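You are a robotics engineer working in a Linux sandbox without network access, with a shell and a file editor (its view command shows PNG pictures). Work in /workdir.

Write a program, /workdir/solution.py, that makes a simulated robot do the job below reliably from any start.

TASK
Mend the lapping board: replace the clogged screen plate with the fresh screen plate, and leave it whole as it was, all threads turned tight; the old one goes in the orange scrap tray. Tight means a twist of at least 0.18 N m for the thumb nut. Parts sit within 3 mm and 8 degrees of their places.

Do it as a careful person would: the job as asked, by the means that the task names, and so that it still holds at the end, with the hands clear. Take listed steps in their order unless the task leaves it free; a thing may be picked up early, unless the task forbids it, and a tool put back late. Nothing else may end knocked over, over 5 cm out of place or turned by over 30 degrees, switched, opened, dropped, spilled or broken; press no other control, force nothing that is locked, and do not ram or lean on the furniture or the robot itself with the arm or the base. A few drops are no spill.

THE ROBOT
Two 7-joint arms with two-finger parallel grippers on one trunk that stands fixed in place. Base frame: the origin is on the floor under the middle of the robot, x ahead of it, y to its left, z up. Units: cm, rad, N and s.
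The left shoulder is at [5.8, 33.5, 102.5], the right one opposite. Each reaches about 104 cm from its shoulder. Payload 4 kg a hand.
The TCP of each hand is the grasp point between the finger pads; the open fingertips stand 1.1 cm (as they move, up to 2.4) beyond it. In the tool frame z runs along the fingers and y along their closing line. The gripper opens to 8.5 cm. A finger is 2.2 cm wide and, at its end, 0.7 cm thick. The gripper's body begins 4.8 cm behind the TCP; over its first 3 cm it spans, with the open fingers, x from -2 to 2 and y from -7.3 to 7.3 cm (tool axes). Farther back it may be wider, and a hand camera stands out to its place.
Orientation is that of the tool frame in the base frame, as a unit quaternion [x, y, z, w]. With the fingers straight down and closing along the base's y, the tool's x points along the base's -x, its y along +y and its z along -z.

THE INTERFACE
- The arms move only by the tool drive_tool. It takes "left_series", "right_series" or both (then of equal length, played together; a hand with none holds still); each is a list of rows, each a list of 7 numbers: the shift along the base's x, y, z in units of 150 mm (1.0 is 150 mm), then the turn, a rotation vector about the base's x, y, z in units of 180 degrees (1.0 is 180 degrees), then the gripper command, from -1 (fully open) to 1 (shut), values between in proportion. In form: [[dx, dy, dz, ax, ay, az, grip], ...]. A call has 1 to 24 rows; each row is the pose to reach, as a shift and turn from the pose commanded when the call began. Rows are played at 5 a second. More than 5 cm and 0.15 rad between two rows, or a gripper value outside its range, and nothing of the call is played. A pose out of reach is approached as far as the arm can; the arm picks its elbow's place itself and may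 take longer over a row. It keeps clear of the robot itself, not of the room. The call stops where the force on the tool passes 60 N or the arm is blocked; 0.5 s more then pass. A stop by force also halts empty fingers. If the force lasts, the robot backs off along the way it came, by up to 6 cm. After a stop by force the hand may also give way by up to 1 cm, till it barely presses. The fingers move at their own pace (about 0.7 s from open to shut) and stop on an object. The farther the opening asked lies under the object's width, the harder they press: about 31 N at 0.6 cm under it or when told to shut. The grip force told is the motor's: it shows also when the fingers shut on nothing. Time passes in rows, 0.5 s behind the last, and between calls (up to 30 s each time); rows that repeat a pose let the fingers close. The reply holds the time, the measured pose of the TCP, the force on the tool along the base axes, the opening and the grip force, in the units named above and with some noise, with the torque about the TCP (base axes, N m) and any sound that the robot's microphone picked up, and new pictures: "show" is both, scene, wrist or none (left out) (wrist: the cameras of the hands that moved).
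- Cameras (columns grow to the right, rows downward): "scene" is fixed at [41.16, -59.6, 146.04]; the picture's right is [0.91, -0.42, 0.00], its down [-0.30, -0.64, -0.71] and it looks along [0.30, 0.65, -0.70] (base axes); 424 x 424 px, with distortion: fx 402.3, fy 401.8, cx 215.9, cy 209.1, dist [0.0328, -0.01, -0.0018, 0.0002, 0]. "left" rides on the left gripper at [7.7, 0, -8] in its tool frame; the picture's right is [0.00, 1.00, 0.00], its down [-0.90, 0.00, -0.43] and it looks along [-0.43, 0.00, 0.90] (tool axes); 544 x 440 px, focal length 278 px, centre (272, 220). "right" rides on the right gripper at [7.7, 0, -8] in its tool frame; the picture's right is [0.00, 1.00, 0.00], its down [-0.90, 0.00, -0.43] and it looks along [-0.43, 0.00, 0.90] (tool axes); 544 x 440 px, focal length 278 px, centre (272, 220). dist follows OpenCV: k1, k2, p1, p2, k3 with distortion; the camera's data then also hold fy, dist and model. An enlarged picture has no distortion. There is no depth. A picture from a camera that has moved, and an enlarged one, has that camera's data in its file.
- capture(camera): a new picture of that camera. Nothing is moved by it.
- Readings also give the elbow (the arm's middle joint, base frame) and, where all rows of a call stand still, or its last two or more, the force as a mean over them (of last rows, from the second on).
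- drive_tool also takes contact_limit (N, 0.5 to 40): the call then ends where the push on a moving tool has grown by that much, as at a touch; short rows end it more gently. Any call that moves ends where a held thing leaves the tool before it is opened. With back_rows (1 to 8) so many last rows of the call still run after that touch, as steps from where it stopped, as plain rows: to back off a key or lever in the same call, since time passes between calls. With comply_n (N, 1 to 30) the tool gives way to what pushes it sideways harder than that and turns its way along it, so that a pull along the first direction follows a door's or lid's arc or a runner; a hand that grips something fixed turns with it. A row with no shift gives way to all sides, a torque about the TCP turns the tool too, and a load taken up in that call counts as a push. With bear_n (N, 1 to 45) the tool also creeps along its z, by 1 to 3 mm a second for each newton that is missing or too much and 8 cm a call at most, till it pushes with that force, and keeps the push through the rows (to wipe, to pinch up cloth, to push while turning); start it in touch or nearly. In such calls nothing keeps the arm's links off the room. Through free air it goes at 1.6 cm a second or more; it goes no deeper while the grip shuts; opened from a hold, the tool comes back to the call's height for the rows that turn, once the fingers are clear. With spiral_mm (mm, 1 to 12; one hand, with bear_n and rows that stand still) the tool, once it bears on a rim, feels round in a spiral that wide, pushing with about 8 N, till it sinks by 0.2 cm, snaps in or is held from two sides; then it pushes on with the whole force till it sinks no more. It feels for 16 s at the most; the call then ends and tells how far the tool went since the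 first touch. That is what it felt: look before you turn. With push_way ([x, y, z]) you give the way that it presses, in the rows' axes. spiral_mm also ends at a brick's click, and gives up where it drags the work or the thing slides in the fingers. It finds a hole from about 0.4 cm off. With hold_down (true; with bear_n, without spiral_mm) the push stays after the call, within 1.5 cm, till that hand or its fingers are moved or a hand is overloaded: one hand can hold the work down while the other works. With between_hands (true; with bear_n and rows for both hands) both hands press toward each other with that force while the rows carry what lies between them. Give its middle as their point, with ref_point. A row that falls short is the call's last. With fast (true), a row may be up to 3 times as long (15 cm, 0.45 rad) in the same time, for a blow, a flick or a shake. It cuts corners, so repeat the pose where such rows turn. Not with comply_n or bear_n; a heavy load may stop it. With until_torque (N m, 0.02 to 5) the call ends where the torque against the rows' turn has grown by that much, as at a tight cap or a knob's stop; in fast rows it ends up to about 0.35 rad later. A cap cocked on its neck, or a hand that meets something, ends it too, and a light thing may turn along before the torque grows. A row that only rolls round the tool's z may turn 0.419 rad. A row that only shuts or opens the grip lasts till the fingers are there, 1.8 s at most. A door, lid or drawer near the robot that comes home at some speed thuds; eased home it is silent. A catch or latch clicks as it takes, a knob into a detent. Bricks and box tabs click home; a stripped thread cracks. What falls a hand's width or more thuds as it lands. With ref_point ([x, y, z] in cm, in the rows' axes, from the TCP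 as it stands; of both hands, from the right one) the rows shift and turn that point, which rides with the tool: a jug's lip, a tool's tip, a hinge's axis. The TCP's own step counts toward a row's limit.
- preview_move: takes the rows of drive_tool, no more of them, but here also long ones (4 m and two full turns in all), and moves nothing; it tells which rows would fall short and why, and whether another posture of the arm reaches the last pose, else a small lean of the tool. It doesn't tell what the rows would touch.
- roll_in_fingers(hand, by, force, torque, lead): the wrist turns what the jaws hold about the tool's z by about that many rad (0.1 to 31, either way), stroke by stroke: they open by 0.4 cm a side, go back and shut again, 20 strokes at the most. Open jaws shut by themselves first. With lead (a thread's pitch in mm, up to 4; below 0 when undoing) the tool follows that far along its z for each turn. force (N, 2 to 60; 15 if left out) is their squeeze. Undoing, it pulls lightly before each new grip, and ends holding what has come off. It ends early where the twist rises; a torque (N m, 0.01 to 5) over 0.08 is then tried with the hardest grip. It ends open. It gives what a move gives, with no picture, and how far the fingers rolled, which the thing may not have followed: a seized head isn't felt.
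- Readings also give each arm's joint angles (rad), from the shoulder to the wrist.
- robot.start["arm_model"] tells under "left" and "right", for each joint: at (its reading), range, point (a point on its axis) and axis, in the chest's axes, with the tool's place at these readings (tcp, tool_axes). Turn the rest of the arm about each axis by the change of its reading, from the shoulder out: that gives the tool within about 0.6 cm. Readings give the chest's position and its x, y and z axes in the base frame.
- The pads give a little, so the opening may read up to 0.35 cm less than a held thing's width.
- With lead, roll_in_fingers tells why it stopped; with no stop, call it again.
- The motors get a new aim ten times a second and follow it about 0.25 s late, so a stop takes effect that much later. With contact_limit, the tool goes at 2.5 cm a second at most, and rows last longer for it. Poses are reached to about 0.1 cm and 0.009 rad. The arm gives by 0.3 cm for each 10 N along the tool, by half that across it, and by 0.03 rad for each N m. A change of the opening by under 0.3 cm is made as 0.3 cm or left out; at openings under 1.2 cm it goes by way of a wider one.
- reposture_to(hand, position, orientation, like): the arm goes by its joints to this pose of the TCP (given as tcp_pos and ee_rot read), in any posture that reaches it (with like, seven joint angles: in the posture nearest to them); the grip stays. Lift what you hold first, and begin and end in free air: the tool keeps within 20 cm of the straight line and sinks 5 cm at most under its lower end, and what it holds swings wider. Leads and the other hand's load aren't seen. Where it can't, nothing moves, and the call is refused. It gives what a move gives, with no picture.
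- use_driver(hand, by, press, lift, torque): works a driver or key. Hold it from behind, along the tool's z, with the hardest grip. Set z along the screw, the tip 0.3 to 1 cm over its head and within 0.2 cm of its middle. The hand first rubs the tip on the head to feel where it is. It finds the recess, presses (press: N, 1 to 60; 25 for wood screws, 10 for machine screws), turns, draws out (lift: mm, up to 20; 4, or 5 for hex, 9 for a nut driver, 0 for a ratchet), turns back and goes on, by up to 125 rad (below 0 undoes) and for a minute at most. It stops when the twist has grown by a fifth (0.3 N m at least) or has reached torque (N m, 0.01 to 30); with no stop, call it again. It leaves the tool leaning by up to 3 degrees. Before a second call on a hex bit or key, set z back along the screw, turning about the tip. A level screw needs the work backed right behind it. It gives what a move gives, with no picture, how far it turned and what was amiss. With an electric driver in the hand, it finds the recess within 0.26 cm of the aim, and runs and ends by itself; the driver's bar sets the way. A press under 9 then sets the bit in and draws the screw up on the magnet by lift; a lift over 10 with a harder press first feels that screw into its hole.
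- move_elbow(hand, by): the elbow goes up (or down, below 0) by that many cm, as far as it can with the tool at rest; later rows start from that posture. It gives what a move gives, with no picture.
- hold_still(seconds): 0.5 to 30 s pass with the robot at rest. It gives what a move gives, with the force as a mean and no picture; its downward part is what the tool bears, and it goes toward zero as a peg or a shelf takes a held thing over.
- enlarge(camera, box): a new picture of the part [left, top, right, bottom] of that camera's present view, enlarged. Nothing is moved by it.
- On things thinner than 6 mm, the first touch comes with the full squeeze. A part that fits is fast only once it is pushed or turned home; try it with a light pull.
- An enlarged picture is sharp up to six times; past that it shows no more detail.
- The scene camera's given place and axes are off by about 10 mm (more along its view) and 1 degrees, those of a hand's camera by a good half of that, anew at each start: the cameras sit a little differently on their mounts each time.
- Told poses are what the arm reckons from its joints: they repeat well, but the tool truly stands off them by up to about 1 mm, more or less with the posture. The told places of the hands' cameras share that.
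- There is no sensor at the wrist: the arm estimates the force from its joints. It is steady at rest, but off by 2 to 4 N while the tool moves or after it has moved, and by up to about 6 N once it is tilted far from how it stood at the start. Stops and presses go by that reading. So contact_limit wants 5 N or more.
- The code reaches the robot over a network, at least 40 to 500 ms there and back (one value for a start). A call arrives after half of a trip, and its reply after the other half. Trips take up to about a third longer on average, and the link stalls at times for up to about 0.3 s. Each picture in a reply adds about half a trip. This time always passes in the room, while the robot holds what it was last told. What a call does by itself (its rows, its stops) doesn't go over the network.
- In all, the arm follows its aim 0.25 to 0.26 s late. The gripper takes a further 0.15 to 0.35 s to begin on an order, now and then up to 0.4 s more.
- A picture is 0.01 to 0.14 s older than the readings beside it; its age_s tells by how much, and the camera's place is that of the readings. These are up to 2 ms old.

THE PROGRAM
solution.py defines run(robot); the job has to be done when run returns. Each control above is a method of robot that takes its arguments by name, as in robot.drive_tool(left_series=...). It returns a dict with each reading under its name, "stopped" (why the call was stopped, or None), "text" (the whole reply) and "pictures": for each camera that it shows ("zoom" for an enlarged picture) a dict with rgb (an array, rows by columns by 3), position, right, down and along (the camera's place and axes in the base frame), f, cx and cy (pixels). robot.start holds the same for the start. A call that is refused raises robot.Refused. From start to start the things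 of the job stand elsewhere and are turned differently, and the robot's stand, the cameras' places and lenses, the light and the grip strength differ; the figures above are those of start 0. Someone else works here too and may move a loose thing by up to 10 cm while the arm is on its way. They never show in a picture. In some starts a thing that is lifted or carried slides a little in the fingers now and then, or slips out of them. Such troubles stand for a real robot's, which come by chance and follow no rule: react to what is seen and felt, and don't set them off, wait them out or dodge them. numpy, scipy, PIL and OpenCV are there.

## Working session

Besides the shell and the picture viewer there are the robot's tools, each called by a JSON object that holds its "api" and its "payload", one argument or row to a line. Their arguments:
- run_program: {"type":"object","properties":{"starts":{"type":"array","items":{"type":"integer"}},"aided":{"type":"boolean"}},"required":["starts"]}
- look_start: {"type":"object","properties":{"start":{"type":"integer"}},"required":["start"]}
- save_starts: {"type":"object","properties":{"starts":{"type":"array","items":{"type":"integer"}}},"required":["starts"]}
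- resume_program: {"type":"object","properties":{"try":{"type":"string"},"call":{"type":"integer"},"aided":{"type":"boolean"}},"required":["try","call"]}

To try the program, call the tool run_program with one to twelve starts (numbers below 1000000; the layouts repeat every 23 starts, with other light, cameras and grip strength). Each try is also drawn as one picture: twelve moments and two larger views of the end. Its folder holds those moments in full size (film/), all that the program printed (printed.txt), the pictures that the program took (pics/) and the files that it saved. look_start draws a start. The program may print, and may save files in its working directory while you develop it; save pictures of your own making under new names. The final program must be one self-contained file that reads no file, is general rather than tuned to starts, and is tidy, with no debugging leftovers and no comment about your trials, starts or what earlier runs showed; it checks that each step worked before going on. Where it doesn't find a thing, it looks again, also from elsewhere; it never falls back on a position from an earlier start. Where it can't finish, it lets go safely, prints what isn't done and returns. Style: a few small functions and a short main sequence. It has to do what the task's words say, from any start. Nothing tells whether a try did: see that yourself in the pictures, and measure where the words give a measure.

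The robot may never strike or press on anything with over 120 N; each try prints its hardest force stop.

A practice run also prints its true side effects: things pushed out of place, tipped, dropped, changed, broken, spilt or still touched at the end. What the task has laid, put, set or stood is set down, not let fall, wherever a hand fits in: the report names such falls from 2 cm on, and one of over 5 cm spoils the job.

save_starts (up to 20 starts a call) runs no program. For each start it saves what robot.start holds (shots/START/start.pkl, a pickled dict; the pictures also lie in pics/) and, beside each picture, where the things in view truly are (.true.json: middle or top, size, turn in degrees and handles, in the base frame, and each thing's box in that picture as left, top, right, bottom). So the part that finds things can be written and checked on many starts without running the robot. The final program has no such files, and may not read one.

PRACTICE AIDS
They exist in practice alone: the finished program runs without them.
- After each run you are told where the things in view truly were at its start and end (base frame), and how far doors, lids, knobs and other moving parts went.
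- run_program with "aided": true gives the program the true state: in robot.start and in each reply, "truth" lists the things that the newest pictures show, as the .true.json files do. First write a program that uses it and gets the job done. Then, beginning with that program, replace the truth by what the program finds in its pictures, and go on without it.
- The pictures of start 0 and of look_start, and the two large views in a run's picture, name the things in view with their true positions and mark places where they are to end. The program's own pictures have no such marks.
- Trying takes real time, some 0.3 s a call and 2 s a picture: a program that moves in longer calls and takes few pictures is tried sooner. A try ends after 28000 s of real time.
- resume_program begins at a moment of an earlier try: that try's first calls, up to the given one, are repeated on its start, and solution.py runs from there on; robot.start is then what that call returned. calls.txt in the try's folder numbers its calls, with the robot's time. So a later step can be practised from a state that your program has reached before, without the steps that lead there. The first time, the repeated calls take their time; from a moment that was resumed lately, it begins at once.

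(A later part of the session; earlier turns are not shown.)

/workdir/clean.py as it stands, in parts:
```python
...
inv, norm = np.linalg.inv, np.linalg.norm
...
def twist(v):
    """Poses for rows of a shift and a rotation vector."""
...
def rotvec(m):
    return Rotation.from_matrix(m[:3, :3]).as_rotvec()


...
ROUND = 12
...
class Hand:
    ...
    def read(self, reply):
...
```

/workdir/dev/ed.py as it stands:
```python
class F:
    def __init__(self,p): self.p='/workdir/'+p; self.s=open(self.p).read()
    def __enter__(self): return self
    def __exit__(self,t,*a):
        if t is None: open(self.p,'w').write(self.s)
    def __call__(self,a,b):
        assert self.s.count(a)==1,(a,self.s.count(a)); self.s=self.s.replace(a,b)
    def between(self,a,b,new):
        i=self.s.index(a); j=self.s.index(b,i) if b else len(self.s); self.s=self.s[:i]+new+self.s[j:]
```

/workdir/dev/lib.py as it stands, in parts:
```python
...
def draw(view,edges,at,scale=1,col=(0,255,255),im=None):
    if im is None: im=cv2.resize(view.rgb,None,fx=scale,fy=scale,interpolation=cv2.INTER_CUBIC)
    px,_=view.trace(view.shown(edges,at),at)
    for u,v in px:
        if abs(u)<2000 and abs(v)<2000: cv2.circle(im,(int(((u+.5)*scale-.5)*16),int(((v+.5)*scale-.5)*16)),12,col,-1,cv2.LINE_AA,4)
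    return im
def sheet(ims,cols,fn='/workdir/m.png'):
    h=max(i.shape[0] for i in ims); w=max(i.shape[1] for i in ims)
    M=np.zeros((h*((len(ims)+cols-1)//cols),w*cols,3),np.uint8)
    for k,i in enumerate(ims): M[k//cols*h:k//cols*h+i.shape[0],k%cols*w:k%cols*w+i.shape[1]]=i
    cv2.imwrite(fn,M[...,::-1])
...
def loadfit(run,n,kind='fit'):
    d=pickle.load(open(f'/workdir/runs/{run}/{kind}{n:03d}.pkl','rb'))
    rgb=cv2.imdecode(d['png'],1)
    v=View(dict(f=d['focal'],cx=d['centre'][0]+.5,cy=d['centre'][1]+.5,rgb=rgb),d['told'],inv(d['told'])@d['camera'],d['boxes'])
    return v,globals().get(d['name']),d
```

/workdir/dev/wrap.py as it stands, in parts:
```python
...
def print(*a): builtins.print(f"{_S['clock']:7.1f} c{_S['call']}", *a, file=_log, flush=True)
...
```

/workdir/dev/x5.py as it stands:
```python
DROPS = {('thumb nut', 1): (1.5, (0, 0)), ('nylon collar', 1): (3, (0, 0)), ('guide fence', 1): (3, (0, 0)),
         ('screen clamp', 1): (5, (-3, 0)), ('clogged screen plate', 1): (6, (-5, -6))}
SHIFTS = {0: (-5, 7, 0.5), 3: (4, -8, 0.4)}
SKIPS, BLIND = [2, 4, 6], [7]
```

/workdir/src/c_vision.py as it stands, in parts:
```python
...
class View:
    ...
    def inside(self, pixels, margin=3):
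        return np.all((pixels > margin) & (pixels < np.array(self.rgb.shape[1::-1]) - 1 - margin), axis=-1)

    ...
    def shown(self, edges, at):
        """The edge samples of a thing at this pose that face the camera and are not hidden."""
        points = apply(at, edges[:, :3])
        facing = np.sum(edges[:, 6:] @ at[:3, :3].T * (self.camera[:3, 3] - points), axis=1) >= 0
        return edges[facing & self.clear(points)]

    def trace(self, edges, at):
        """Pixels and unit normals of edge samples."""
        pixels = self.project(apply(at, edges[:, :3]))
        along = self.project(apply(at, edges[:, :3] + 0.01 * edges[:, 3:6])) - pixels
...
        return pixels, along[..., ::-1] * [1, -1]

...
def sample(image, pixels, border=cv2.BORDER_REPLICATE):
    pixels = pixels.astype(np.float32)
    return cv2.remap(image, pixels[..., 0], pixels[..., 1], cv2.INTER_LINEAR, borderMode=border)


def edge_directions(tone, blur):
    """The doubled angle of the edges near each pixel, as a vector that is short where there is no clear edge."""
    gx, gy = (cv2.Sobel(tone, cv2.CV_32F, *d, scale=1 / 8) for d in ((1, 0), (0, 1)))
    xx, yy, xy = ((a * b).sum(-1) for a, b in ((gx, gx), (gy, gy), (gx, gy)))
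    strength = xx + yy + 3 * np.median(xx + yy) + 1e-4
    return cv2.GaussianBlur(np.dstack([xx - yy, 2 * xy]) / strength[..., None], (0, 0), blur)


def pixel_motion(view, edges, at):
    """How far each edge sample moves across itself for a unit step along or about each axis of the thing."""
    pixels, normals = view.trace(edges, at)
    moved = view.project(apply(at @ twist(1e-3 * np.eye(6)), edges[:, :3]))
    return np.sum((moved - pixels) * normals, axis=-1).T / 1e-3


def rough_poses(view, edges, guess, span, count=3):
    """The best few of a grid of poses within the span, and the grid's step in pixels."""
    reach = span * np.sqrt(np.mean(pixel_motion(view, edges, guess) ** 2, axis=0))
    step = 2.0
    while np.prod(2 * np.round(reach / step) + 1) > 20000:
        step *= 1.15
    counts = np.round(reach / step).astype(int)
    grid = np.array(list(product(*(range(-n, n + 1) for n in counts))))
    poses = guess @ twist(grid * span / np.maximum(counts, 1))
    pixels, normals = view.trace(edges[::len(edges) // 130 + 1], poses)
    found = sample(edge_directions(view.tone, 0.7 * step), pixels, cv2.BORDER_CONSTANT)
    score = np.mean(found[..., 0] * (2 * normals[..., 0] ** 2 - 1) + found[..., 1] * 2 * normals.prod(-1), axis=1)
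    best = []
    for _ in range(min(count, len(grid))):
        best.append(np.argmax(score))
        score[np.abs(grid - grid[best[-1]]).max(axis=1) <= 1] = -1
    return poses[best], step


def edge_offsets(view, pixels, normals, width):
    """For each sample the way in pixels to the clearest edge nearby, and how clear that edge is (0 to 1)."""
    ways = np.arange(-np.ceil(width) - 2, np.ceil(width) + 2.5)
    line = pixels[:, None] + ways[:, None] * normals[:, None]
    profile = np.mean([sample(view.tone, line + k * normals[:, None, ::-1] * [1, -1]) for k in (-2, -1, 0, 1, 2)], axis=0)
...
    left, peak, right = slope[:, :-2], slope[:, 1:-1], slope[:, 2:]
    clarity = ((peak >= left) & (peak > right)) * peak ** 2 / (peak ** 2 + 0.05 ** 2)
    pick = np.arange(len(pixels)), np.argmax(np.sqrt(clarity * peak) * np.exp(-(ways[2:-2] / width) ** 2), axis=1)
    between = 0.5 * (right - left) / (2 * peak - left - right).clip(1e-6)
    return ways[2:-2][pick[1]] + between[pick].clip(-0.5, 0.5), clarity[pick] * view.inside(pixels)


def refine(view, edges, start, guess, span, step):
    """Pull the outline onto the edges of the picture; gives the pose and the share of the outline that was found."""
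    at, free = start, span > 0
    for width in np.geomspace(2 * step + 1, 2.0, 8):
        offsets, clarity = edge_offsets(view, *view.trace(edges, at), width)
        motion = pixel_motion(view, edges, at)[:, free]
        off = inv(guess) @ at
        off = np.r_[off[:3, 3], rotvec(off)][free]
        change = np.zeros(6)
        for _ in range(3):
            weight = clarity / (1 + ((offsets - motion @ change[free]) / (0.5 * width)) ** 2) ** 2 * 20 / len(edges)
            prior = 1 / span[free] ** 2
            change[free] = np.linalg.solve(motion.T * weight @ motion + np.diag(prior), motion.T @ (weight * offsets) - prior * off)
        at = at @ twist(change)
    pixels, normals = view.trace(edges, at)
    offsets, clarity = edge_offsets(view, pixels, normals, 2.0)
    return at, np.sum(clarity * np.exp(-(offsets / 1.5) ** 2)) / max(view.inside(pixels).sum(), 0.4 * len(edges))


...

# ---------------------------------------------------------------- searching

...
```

View /workdir/m.png

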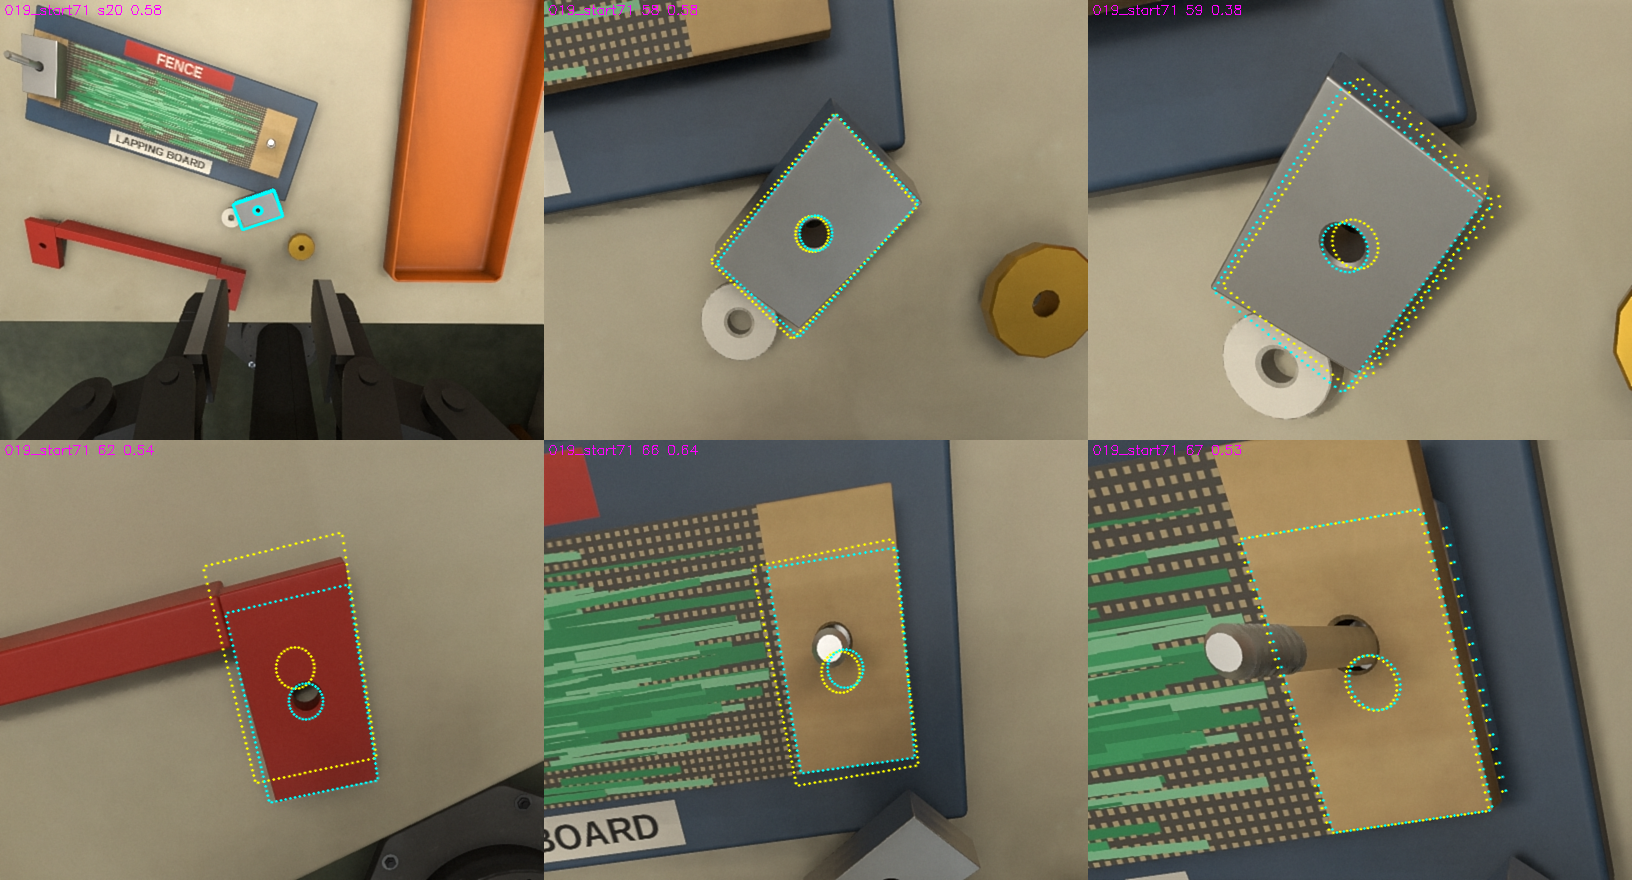

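```bash
cd /workdir
PYTHONPATH=dev python3 - <<'E'
from ed import F
with F('src/c_vision.py') as r:
    r.between('def rough_poses','def edge_offsets','''def rough_poses(views, outline, guess, span):
    """The best few of a grid of poses within the span, and the grid's step in pixels."""
    sights = [(view, view.shown(outline, guess)) for view in views]
    reach = span * np.sqrt(np.mean(np.vstack([pixel_motion(*sight, guess) for sight in sights]) ** 2, axis=0))
    step = 2.0
    while np.prod(2 * np.round(reach / step) + 1) > 20000:
        step *= 1.15
    counts = np.round(reach / step).astype(int)
    grid = np.array(list(product(*(range(-n, n + 1) for n in counts))))
    poses, score, best = guess @ twist(grid * span / np.maximum(counts, 1)), 0, []
    for view, edges in sights:
        pixels, normals = view.trace(edges[::len(edges) // 130 + 1], poses)
        found = sample(edge_directions(view.tone, 0.7 * step), pixels, cv2.BORDER_CONSTANT)
        score += np.mean(found[..., 0] * (2 * normals[..., 0] ** 2 - 1) + found[..., 1] * 2 * normals.prod(-1), axis=1)
    for _ in range(min(3 * len(views), len(grid))):
        best.append(np.argmax(score))
        score[np.abs(grid - grid[best[-1]]).max(axis=1) <= 1] = -np.inf
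    return poses[best], step


''')
    r.between('def refine','# ---------------------------------------------------------------- searching','''def share_found(view, outline, at):
    """How much of the outline at this pose lies on edges of the picture (0 to 1)."""
    edges = view.shown(outline, at)
    if len(edges) < 12:
        return 0.0
    pixels, normals = view.trace(edges, at)
    offsets, clarity = edge_offsets(view, pixels, normals, 2.0)
    return np.sum(clarity * np.exp(-(offsets / 1.5) ** 2)) / max(view.inside(pixels).sum(), 0.4 * len(edges), 12)


def refine(views, outline, start, guess, span, step):
    """Pull the outline onto the edges of the pictures."""
    at, free, prior = start, span > 0, 1 / span[span > 0] ** 2
    for width in np.geomspace(2 * step + 1, 2.0, 8):
        sights = [(view, view.shown(outline, at)) for view in views]
        if min(len(edges) for _, edges in sights) < 12:
            break
        offsets, clarity = np.hstack([edge_offsets(view, *view.trace(edges, at), width) for view, edges in sights])
        motion = np.vstack([pixel_motion(*sight, at) for sight in sights])[:, free]
        off = inv(guess) @ at
        off = np.r_[off[:3, 3], rotvec(off)][free]
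        change = np.zeros(6)
        for _ in range(3):
            weight = clarity / (1 + ((offsets - motion @ change[free]) / (0.5 * width)) ** 2) ** 2 * 20 / len(offsets)
            change[free] = np.linalg.solve(motion.T * weight @ motion + np.diag(prior), motion.T @ (weight * offsets) - prior * off)
        at = at @ twist(change)
    return at


def fit(views, shape, guess, span):
    """The pose near the guess whose outline matches the pictures best, and how well it matches the worst of them.

    The span tells how far to search along and about the thing's own axes.
    """
    span = np.multiply(span, (1, 1, 1, 1, 1, shape.turns != ROUND), dtype=float)
    if any(len(view.shown(shape.edges, guess)) < 12 for view in views):
        return guess, 0.0
    starts, step = rough_poses(views, shape.edges, guess, span)
    poses = [refine(views, shape.edges, start, guess, span, step) for start in starts]
    return max(((at, min(share_found(view, shape.edges, at) for view in views)) for at in poses), key=lambda result: result[1])


''')
E
cat > dev/t_joint.py <<'E'
exec(open('/workdir/dev/lib.py').read())
import time
def P(at): return np.round(at[:3,3],2).tolist(), np.round(np.degrees(Rotation.from_matrix(at[:3,:3]).as_euler('ZYX')),1).tolist()
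ims=[]
for a,b in ((58,59),(64,65),(18,19),(28,29),(48,49),(60,61),(62,63),(66,67)):
    v,s,d=loadfit('019_start71',a); w,_,e=loadfit('019_start71',b)
    t0=time.time()
    at1,sc1=fit([v],s,d['guess'],d['span'])
    tilt=0.15 if s.long else 0.5
    at,sc=fit([v,w],s,at1,(0.4,0.4,1.0,tilt,tilt,0.08))
    print(a,d['name'],'old',round(d['score'],2),'single',round(sc1,2),P(at1),'joint',round(sc,2),P(at),'tilt',round(np.degrees(np.arccos(at[2,2])),1),round(time.time()-t0,1))
    if a in (58,28,62): ims+= [draw(v,s.edges,at),draw(w,s.edges,at)]
sheet(ims,3)
E
python3 dev/t_joint.py
```

```text
58 CLAMP old 0.58 single 0.58 ([62.64, 4.56, 75.43], [110.9, 0.0, 0.0]) joint 0.67 ([62.65, 4.57, 76.0], [109.9, 14.6, -17.8]) tilt 22.9 0.8
64 CLAMP old 0.58 single 0.58 ([62.66, 4.57, 75.38], [110.9, 0.0, 0.0]) joint 0.74 ([62.67, 4.59, 75.99], [109.9, 14.4, -17.9]) tilt 22.9 0.7
18 NUT old 0.78 single 0.78 ([69.02, 3.28, 81.8], [0.0, 0.0, 0.0]) joint 0.5 ([69.05, 3.26, 81.89], [0.6, 2.3, 4.7]) tilt 5.2 0.9
28 COLLAR old 0.9 single 0.9 ([69.06, 3.33, 79.67], [0.0, 0.0, 0.0]) joint 0.68 ([69.07, 3.33, 79.7], [-0.0, -1.1, 0.6]) tilt 1.2 0.7
48 FENCE old 0.8 single 0.8 ([72.06, 12.81, 78.86], [-107.6, 0.2, 2.3]) joint 0.75 ([72.04, 12.82, 78.88], [-107.6, 0.3, 2.2]) tilt 2.2 0.7
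60 CLAMP old 0.45 single 0.45 ([70.93, 1.25, 77.23], [162.3, 0.0, 0.0]) joint 0.28 ([70.76, 1.44, 78.68], [162.2, -0.3, -16.1]) tilt 16.1 0.9
62 CLAMP old 0.54 single 0.54 ([53.5, 8.05, 76.9], [163.9, 0.0, 0.0]) joint 0.32 ([53.95, 7.86, 76.14], [166.0, 11.3, 3.5]) tilt 11.8 0.8
66 CLAMP old 0.64 single 0.64 ([68.45, 3.23, 77.11], [162.3, 0.0, 0.0]) joint 0.54 ([68.42, 3.23, 76.97], [162.3, 0.7, -2.8]) tilt 2.9 0.5
```

```bash
cd /workdir && wc -l src/*.py && cat src/a_geom.py src/b_shapes.py
```

```text
   75 src/a_geom.py
  110 src/b_shapes.py
  216 src/c_vision.py
  241 src/d_hand.py
  519 src/e_job.py
 1161 total
"""Replace the screen plate of the lapping board.

Lengths are in cm and angles in rad. A pose is a 4x4 matrix in the base frame. The frame of a part
lies in its top face; the board's x runs from stud to stud and its y points to the fence side.
"""
from contextlib import suppress
from dataclasses import dataclass
from itertools import product

import cv2
import numpy as np
from scipy.optimize import least_squares
from scipy.spatial.transform import Rotation

PI = np.pi
UP = np.array([0.0, 0.0, 1.0])
inv, norm = np.linalg.inv, np.linalg.norm


class Mishap(Exception):
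    """Something went amiss that another attempt may mend."""


class Trouble(Exception):
    """A step could not be finished."""


# ---------------------------------------------------------------- poses

def pose(xyz=(0, 0, 0), yaw=0.0, pitch=0.0, roll=0.0):
    m = np.eye(4)
    m[:3, :3] = Rotation.from_euler("ZYX", [yaw, pitch, roll]).as_matrix()
    m[:3, 3] = xyz
    return m


def twist(v):
    """Poses for rows of a shift and a rotation vector."""
    v = np.asarray(v, float)
    m = np.zeros(v.shape[:-1] + (4, 4))
    m[..., :3, :3] = Rotation.from_rotvec(v[..., 3:]).as_matrix()
    m[..., :3, 3] = v[..., :3]
    m[..., 3, 3] = 1
    return m


def apply(m, points):
    return np.asarray(points, float) @ np.swapaxes(m[..., :3, :3], -1, -2) + (m[:3, 3] if m.ndim == 2 else m[:, None, :3, 3])


def shifted(m, by):
    return pose(by) @ m


def rotvec(m):
    return Rotation.from_matrix(m[:3, :3]).as_rotvec()


def yaw_of(m):
    return np.arctan2(m[1, 0], m[0, 0])


def angle_between(a, b):
    return np.arccos(np.clip((np.sum(a[:3, :3] * b[:3, :3]) - 1) / 2, -1, 1))


def wrap(angle, period=2 * PI):
    return (angle + period / 2) % period - period / 2


def apart(a, b):
    """Distance between two poses as seen from above."""
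    return norm(a[:2, 3] - b[:2, 3])




# ---------------------------------------------------------------- the things of the job

def line(a, b, z, side=False, gap=0.25):
    """Edge samples (point, direction, normal); the lower edge of a side counts only while that side is seen."""
    a, b = np.array([*a, z], float), np.array([*b, z], float)
    count = max(int(norm(b - a) / gap), 2)
    along = (b - a) / norm(b - a)
    points = a + np.outer((np.arange(count) + 0.5) / count, b - a)
    return np.hstack([points, np.tile(np.r_[along, side * np.cross(along, UP)], (count, 1))])


def oblong(x0, x1, y0, y1, z, side=False, gap=0.25):
    corners = [(x0, y0), (x1, y0), (x1, y1), (x0, y1)]
    return np.vstack([line(corners[i - 1], corners[i], z, side, gap) for i in range(4)])


def block(x0, x1, y0, y1, height, gap=0.25):
    return np.vstack([oblong(x0, x1, y0, y1, 0, gap=gap), oblong(x0, x1, y0, y1, -height, True, 2 * gap)])


def ring(radius, z, x=0.0, side=False, count=32):
    angle = np.arange(count) * 2 * PI / count
    out = np.column_stack([np.cos(angle), np.sin(angle), 0 * angle])
    return np.hstack([radius * out + [x, 0, z], np.cross(UP, out), side * out])


def patch(x0, x1, y0, y1, gap=0.4):
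    """Points that cover a rectangle."""
    xs, ys = (np.linspace(a, b, int((b - a) / gap) + 2) for a, b in ((x0, x1), (y0, y1)))
    return np.array(list(product(xs, ys, [0.0])))


@dataclass
class Grip:
    width: float
    depth: float            # of the fingertips under the top face
    deepest: float          # the same for the lower corner of a leaning finger
    y: float = 0.0
    shift: float = 0.0      # toward the camera, so that it sees the nearer hole of a long part


@dataclass(eq=False)
class Shape:
    size: tuple
    turns: int              # in how many positions per turn it looks the same
    edges: list
    tints: list = ()        # a colour with the points of the top face that have it; shiny parts have none
    grip: Grip = None

    def __post_init__(self):
        self.edges = np.vstack(self.edges)
        self.long = self.size[0] > 10
        self.high = np.array([self.size[0] / 2, self.size[1] / 2, 0])
        self.low = -self.high - self.size[2] * UP
        self.corners = np.array(list(product(*zip(self.low, self.high))))

    def alike(self, at):
        return [at @ pose(yaw=2 * PI * k / self.turns) for k in range(self.turns)]


@dataclass(eq=False)
class Thing:
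    name: str
    shape: Shape
    seat: np.ndarray = None     # its place on the board
    seated: bool = False
    at: np.ndarray = None
    lost: bool = False
    balked: tuple = ()          # poses of the hand at which a grasp has failed

    def covers(self, other):
        """Whether its place on the board lies over that of the other part."""
        return self.seat[2, 3] > other.seat[2, 3] and self.seat[0, 3] * other.seat[0, 3] >= 0


TABLE, BASE_TOP, STUD_TIP, TRAY_RIM, TRAY_FLOOR, REST_TOP = 74.0, 75.2, 81.0, 76.8, 74.4, 75.2
STUD_X, THREAD_PITCH, THREAD_LENGTH = 10.0, 0.1, 0.65
ROUND = 12

# A colour: the logarithms of red over green, blue over green and green, less those of the table; then a tolerance.
BLUE, RED, ORANGE = (-0.19, 0.27, -0.7, 0.22), (0.66, 0.02, -0.9, 0.33), (0.49, -0.45, -0.45, 0.3)
GREEN, WOOD, MESH = (-0.5, -0.17, -0.3, 0.3), (0.11, -0.19, -0.2, 0.15), (0.02, 0.0, -0.75, 0.14)

PLATE_EDGES = [block(-11.6, 11.6, -2.8, 2.8, 0.8), ring(0.4, 0, STUD_X), ring(0.4, 0, -STUD_X),
               line((8.78, -2.8), (8.78, 2.8), 0), line((-8.78, -2.8), (-8.78, 2.8), 0)]
PLATE_ENDS = np.vstack([patch(9.2, 11.2, -2.4, 2.4), patch(-11.2, -9.2, -2.4, 2.4)])
PLATE_GRIP = Grip(5.6, 0.8, 1.3, shift=1.2)

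OLD_PLATE = Shape((23.2, 5.6, 0.8), 2, PLATE_EDGES, [(GREEN, patch(-6, 6, -1.6, 1.6))], PLATE_GRIP)
FRESH_PLATE = Shape((23.2, 5.6, 0.8), 2, PLATE_EDGES, [(MESH, patch(-8, 8, -2, 2)), (WOOD, PLATE_ENDS)], PLATE_GRIP)
FENCE = Shape((23.0, 5.6, 1.9), 1,
              [block(8.5, 11.5, -2.8, 2.8, 0.8), block(-11.5, -8.5, -2.8, 2.8, 0.8), block(-8.5, 8.5, 1.6, 2.8, 1.9),
               ring(0.42, 0, STUD_X), ring(0.42, 0, -STUD_X)],
              [(RED, np.vstack([PLATE_ENDS, patch(-8, 8, 2, 2.4)]))], Grip(1.2, 1.5, 1.6, y=2.2, shift=2.5))
CLAMP = Shape((4.4, 2.8, 1.2), 2, [block(-2.18, 2.18, -1.38, 1.38, 1.2, 0.12), ring(0.4, 0)], grip=Grip(2.8, 1.05, 1.05))
COLLAR = Shape((2.1, 2.1, 0.8), ROUND,
               [ring(0.335, -0.08), ring(0.42, 0), ring(1.05, 0, count=48), ring(1.05, -0.8, side=True)],
               grip=Grip(2.1, 0.68, 0.68))
NUT = Shape((2.9, 2.9, 1.5), ROUND, [ring(0.35, 0), ring(1.335, 0, count=48), ring(1.41, -0.1, side=True, count=48)],
            grip=Grip(2.85, 1.35, 1.35))
STUD = Shape((0.6, 0.6, 4.8), ROUND, [ring(0.2, 0), ring(0.3, -0.1)])
BOARD = Shape((26.2, 10.0, 1.2), 1,
              [block(-13.1, 13.1, -5, 5, 1.2), oblong(-5.05, 5.05, 3.35, 4.65, 0), oblong(-5.05, 5.05, -4.7, -3.4, 0)],
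              [(BLUE, np.vstack([patch(6, 12.5, -4.6, -3.6), patch(-12.5, -6, -4.6, -3.6),
                                 patch(6, 12.5, 3.6, 4.6), patch(-12.5, -6, 3.6, 4.6)])),
               (RED, patch(-4.6, 4.6, 3.6, 4.4))])
TRAY = Shape((28.5, 11.5, 2.8), 2, [oblong(-14.25, 14.25, -5.75, 5.75, 0)],
             [(ORANGE, np.vstack([patch(-13, 13, -5, -4), patch(-13, 13, 4, 5)]))])
```

```bash
cd /workdir && cat src/c_vision.py
```

```text
# ---------------------------------------------------------------- seeing

class View:
    """A picture with the pose of its camera. Whatever lies behind one of the boxes is left out of fits."""

    def __init__(self, picture, told, correction, boxes=()):
        self.told, self.camera = told, told @ correction
        self.focal, self.centre = picture["f"], np.array([picture["cx"], picture["cy"]]) - 0.5
        self.rgb = picture["rgb"]
        self.tone = cv2.GaussianBlur(np.log(self.rgb.astype(np.float32) + 16), (0, 0), 0.9)
        self.boxes = list(boxes)

    def project(self, points):
        p = (points - self.camera[:3, 3]) @ self.camera[:3, :3]
        return self.centre + self.focal * p[..., :2] / np.maximum(p[..., 2:], 0.1)

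    def inside(self, pixels, margin=3):
        return np.all((pixels > margin) & (pixels < np.array(self.rgb.shape[1::-1]) - 1 - margin), axis=-1)

    def clear(self, points):
        """Which points are not behind a box; a box is a pose with its lowest and highest corner."""
        free = np.ones(points.shape[:-1], bool)
        for frame, low, high in self.boxes:
            eye = apply(inv(frame), self.camera[:3, 3])
            ray = apply(inv(frame), points) - eye + 1e-9
            a, b = (low - eye) / ray, (high - eye) / ray
            free &= np.minimum(a, b).max(-1).clip(0) > np.maximum(a, b).min(-1).clip(max=0.995)
        return free

    def shown(self, edges, at):
        """The edge samples of a thing at this pose that face the camera and are not hidden."""
        points = apply(at, edges[:, :3])
        facing = np.sum(edges[:, 6:] @ at[:3, :3].T * (self.camera[:3, 3] - points), axis=1) >= 0
        return edges[facing & self.clear(points)]

    def trace(self, edges, at):
        """Pixels and unit normals of edge samples."""
        pixels = self.project(apply(at, edges[:, :3]))
        along = self.project(apply(at, edges[:, :3] + 0.01 * edges[:, 3:6])) - pixels
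        along /= norm(along, axis=-1, keepdims=True) + 1e-12
        return pixels, along[..., ::-1] * [1, -1]

    def gap(self, edges, a, b):
        """How far apart two poses of a thing look, across the lines of sight."""
        edges = self.shown(edges, a)
        points = edges[self.inside(self.trace(edges, a)[0]), :3]
        p, q = (apply(inv(self.camera) @ at, points) for at in (a, b))
        return np.median(norm(np.cross(p, q), axis=1) / norm(p, axis=1))


def sample(image, pixels, border=cv2.BORDER_REPLICATE):
    pixels = pixels.astype(np.float32)
    return cv2.remap(image, pixels[..., 0], pixels[..., 1], cv2.INTER_LINEAR, borderMode=border)


def edge_directions(tone, blur):
    """The doubled angle of the edges near each pixel, as a vector that is short where there is no clear edge."""
    gx, gy = (cv2.Sobel(tone, cv2.CV_32F, *d, scale=1 / 8) for d in ((1, 0), (0, 1)))
    xx, yy, xy = ((a * b).sum(-1) for a, b in ((gx, gx), (gy, gy), (gx, gy)))
    strength = xx + yy + 3 * np.median(xx + yy) + 1e-4
    return cv2.GaussianBlur(np.dstack([xx - yy, 2 * xy]) / strength[..., None], (0, 0), blur)


def pixel_motion(view, edges, at):
    """How far each edge sample moves across itself for a unit step along or about each axis of the thing."""
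    pixels, normals = view.trace(edges, at)
    moved = view.project(apply(at @ twist(1e-3 * np.eye(6)), edges[:, :3]))
    return np.sum((moved - pixels) * normals, axis=-1).T / 1e-3


def rough_poses(views, outline, guess, span):
    """The best few of a grid of poses within the span, and the grid's step in pixels."""
    sights = [(view, view.shown(outline, guess)) for view in views]
    reach = span * np.sqrt(np.mean(np.vstack([pixel_motion(*sight, guess) for sight in sights]) ** 2, axis=0))
    step = 2.0
    while np.prod(2 * np.round(reach / step) + 1) > 20000:
        step *= 1.15
    counts = np.round(reach / step).astype(int)
    grid = np.array(list(product(*(range(-n, n + 1) for n in counts))))
    poses, score, best = guess @ twist(grid * span / np.maximum(counts, 1)), 0, []
    for view, edges in sights:
        pixels, normals = view.trace(edges[::len(edges) // 130 + 1], poses)
        found = sample(edge_directions(view.tone, 0.7 * step), pixels, cv2.BORDER_CONSTANT)
        score += np.mean(found[..., 0] * (2 * normals[..., 0] ** 2 - 1) + found[..., 1] * 2 * normals.prod(-1), axis=1)
    for _ in range(min(3 * len(views), len(grid))):
        best.append(np.argmax(score))
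        score[np.abs(grid - grid[best[-1]]).max(axis=1) <= 1] = -np.inf
    return poses[best], step


def edge_offsets(view, pixels, normals, width):
    """For each sample the way in pixels to the clearest edge nearby, and how clear that edge is (0 to 1)."""
    ways = np.arange(-np.ceil(width) - 2, np.ceil(width) + 2.5)
    line = pixels[:, None] + ways[:, None] * normals[:, None]
    profile = np.mean([sample(view.tone, line + k * normals[:, None, ::-1] * [1, -1]) for k in (-2, -1, 0, 1, 2)], axis=0)
    slope = norm(profile[:, 2:] - profile[:, :-2], axis=-1)
    left, peak, right = slope[:, :-2], slope[:, 1:-1], slope[:, 2:]
    clarity = ((peak >= left) & (peak > right)) * peak ** 2 / (peak ** 2 + 0.05 ** 2)
    pick = np.arange(len(pixels)), np.argmax(np.sqrt(clarity * peak) * np.exp(-(ways[2:-2] / width) ** 2), axis=1)
    between = 0.5 * (right - left) / (2 * peak - left - right).clip(1e-6)
    return ways[2:-2][pick[1]] + between[pick].clip(-0.5, 0.5), clarity[pick] * view.inside(pixels)


def share_found(view, outline, at):
    """How much of the outline at this pose lies on edges of the picture (0 to 1)."""
    edges = view.shown(outline, at)
    if len(edges) < 12:
        return 0.0
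    pixels, normals = view.trace(edges, at)
    offsets, clarity = edge_offsets(view, pixels, normals, 2.0)
    return np.sum(clarity * np.exp(-(offsets / 1.5) ** 2)) / max(view.inside(pixels).sum(), 0.4 * len(edges), 12)


def refine(views, outline, start, guess, span, step):
    """Pull the outline onto the edges of the pictures."""
    at, free, prior = start, span > 0, 1 / span[span > 0] ** 2
    for width in np.geomspace(2 * step + 1, 2.0, 8):
        sights = [(view, view.shown(outline, at)) for view in views]
        if min(len(edges) for _, edges in sights) < 12:
            break
        offsets, clarity = np.hstack([edge_offsets(view, *view.trace(edges, at), width) for view, edges in sights])
        motion = np.vstack([pixel_motion(*sight, at) for sight in sights])[:, free]
        off = inv(guess) @ at
        off = np.r_[off[:3, 3], rotvec(off)][free]
        change = np.zeros(6)
        for _ in range(3):
            weight = clarity / (1 + ((offsets - motion @ change[free]) / (0.5 * width)) ** 2) ** 2 * 20 / len(offsets)
            change[free] = np.linalg.solve(motion.T * weight @ motion + np.diag(prior), motion.T @ (weight * offsets) - prior * off)
        at = at @ twist(change)
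    return at


def fit(views, shape, guess, span):
    """The pose near the guess whose outline matches the pictures best, and how well it matches the worst of them.

    The span tells how far to search along and about the thing's own axes.
    """
    span = np.multiply(span, (1, 1, 1, 1, 1, shape.turns != ROUND), dtype=float)
    if any(len(view.shown(shape.edges, guess)) < 12 for view in views):
        return guess, 0.0
    starts, step = rough_poses(views, shape.edges, guess, span)
    poses = [refine(views, shape.edges, start, guess, span, step) for start in starts]
    return max(((at, min(share_found(view, shape.edges, at) for view in views)) for at in poses), key=lambda result: result[1])


# ---------------------------------------------------------------- searching

PLAN_CELL, WORKPLACE = 0.5, ((40, -56), (98, 68))


def floor_plan(z, cell, area=WORKPLACE):
    """Points on a level plane between two corners; rows run along y and columns along x."""
    x, y = np.meshgrid(*(np.arange(low, high, cell) for low, high in zip(*area)))
    return np.dstack([x, y, np.full_like(x, z)])


def from_above(view, points):
    """Tone of the picture at the points, less that of the table, and which of the points it shows."""
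    pixels = view.project(points)
    seen = view.inside(pixels) & view.clear(points)
    tone = sample(view.tone, pixels)
    bright = seen & (tone[..., 1] > np.percentile(tone[seen][:, 1], 85) - 0.5)
    return tone - np.median(tone[bright], axis=0), seen


def likeness(tone, colour):
    red, green, blue = np.moveaxis(tone, -1, 0)
    gap = (red - green - colour[0]) ** 2 + (blue - green - colour[1]) ** 2 + (0.25 * (green - colour[2])) ** 2
    return np.exp(-gap / colour[3] ** 2)


def bare_table(view):
    """Which cells of the floor plan the picture shows as bare table."""
    tone, seen = from_above(view, floor_plan(TABLE, PLAN_CELL))
    return seen & (likeness(tone, (0, 0, -0.1, 0.13)) > 0.4)


def stamp(points, cell, weights=1.0):
    """A pattern of points as a small picture around their origin."""
    cells = np.round(points[:, :2] / cell).astype(int)
    half = np.abs(cells).max()
    picture = np.zeros((2 * half + 1, 2 * half + 1), np.float32)
    np.add.at(picture, (cells[:, 1] + half, cells[:, 0] + half), weights / len(cells))
    return picture


def search(view, shape, z, area=WORKPLACE):
    """The best few matches in outline and colour of a level thing at this height, each with its score."""
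    cell = max(0.12, shape.size[0] / 80)
    points = floor_plan(z, cell, area)
    tone, seen = from_above(view, points)
    edges = shape.edges[shape.edges[:, 2] == 0]
    directions = edge_directions(tone, 1.0) * seen[..., None]
    colours = [likeness(tone, colour) * seen for colour, _ in shape.tints]
    best, yaws = np.zeros(seen.shape), np.zeros(seen.shape)
    for yaw in np.arange(0, 2 * PI / shape.turns, 3.5 * cell / shape.size[0]):
        def mean_under(layer, local, weights=1.0):
            return cv2.filter2D(layer, -1, stamp(apply(pose(yaw=yaw), local), cell, weights), borderType=cv2.BORDER_CONSTANT)

        angle = 2 * (np.arctan2(edges[:, 4], edges[:, 3]) + yaw)
        score = -(mean_under(directions[..., 0], edges[:, :3], np.cos(angle))
                  + mean_under(directions[..., 1], edges[:, :3], np.sin(angle)))
        for colour, (_, local) in zip(colours, shape.tints):
            score *= np.sqrt(mean_under(colour, local).clip(0))
        best, yaws = np.maximum(best, score), np.where(score > best, yaw, yaws)
    matches = []
    for _ in range(5):
        peak = np.unravel_index(best.argmax(), best.shape)
        matches.append((best[peak], pose(points[peak], yaws[peak])))
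        best[norm(points - points[peak], axis=-1) < shape.size[1]] = 0
    return [match for match in matches if match[0] > (0.12 if shape.tints else 0.45)]


def ranked(matches):
    return [at for _, at in sorted(matches, key=lambda match: -match[0])]
```

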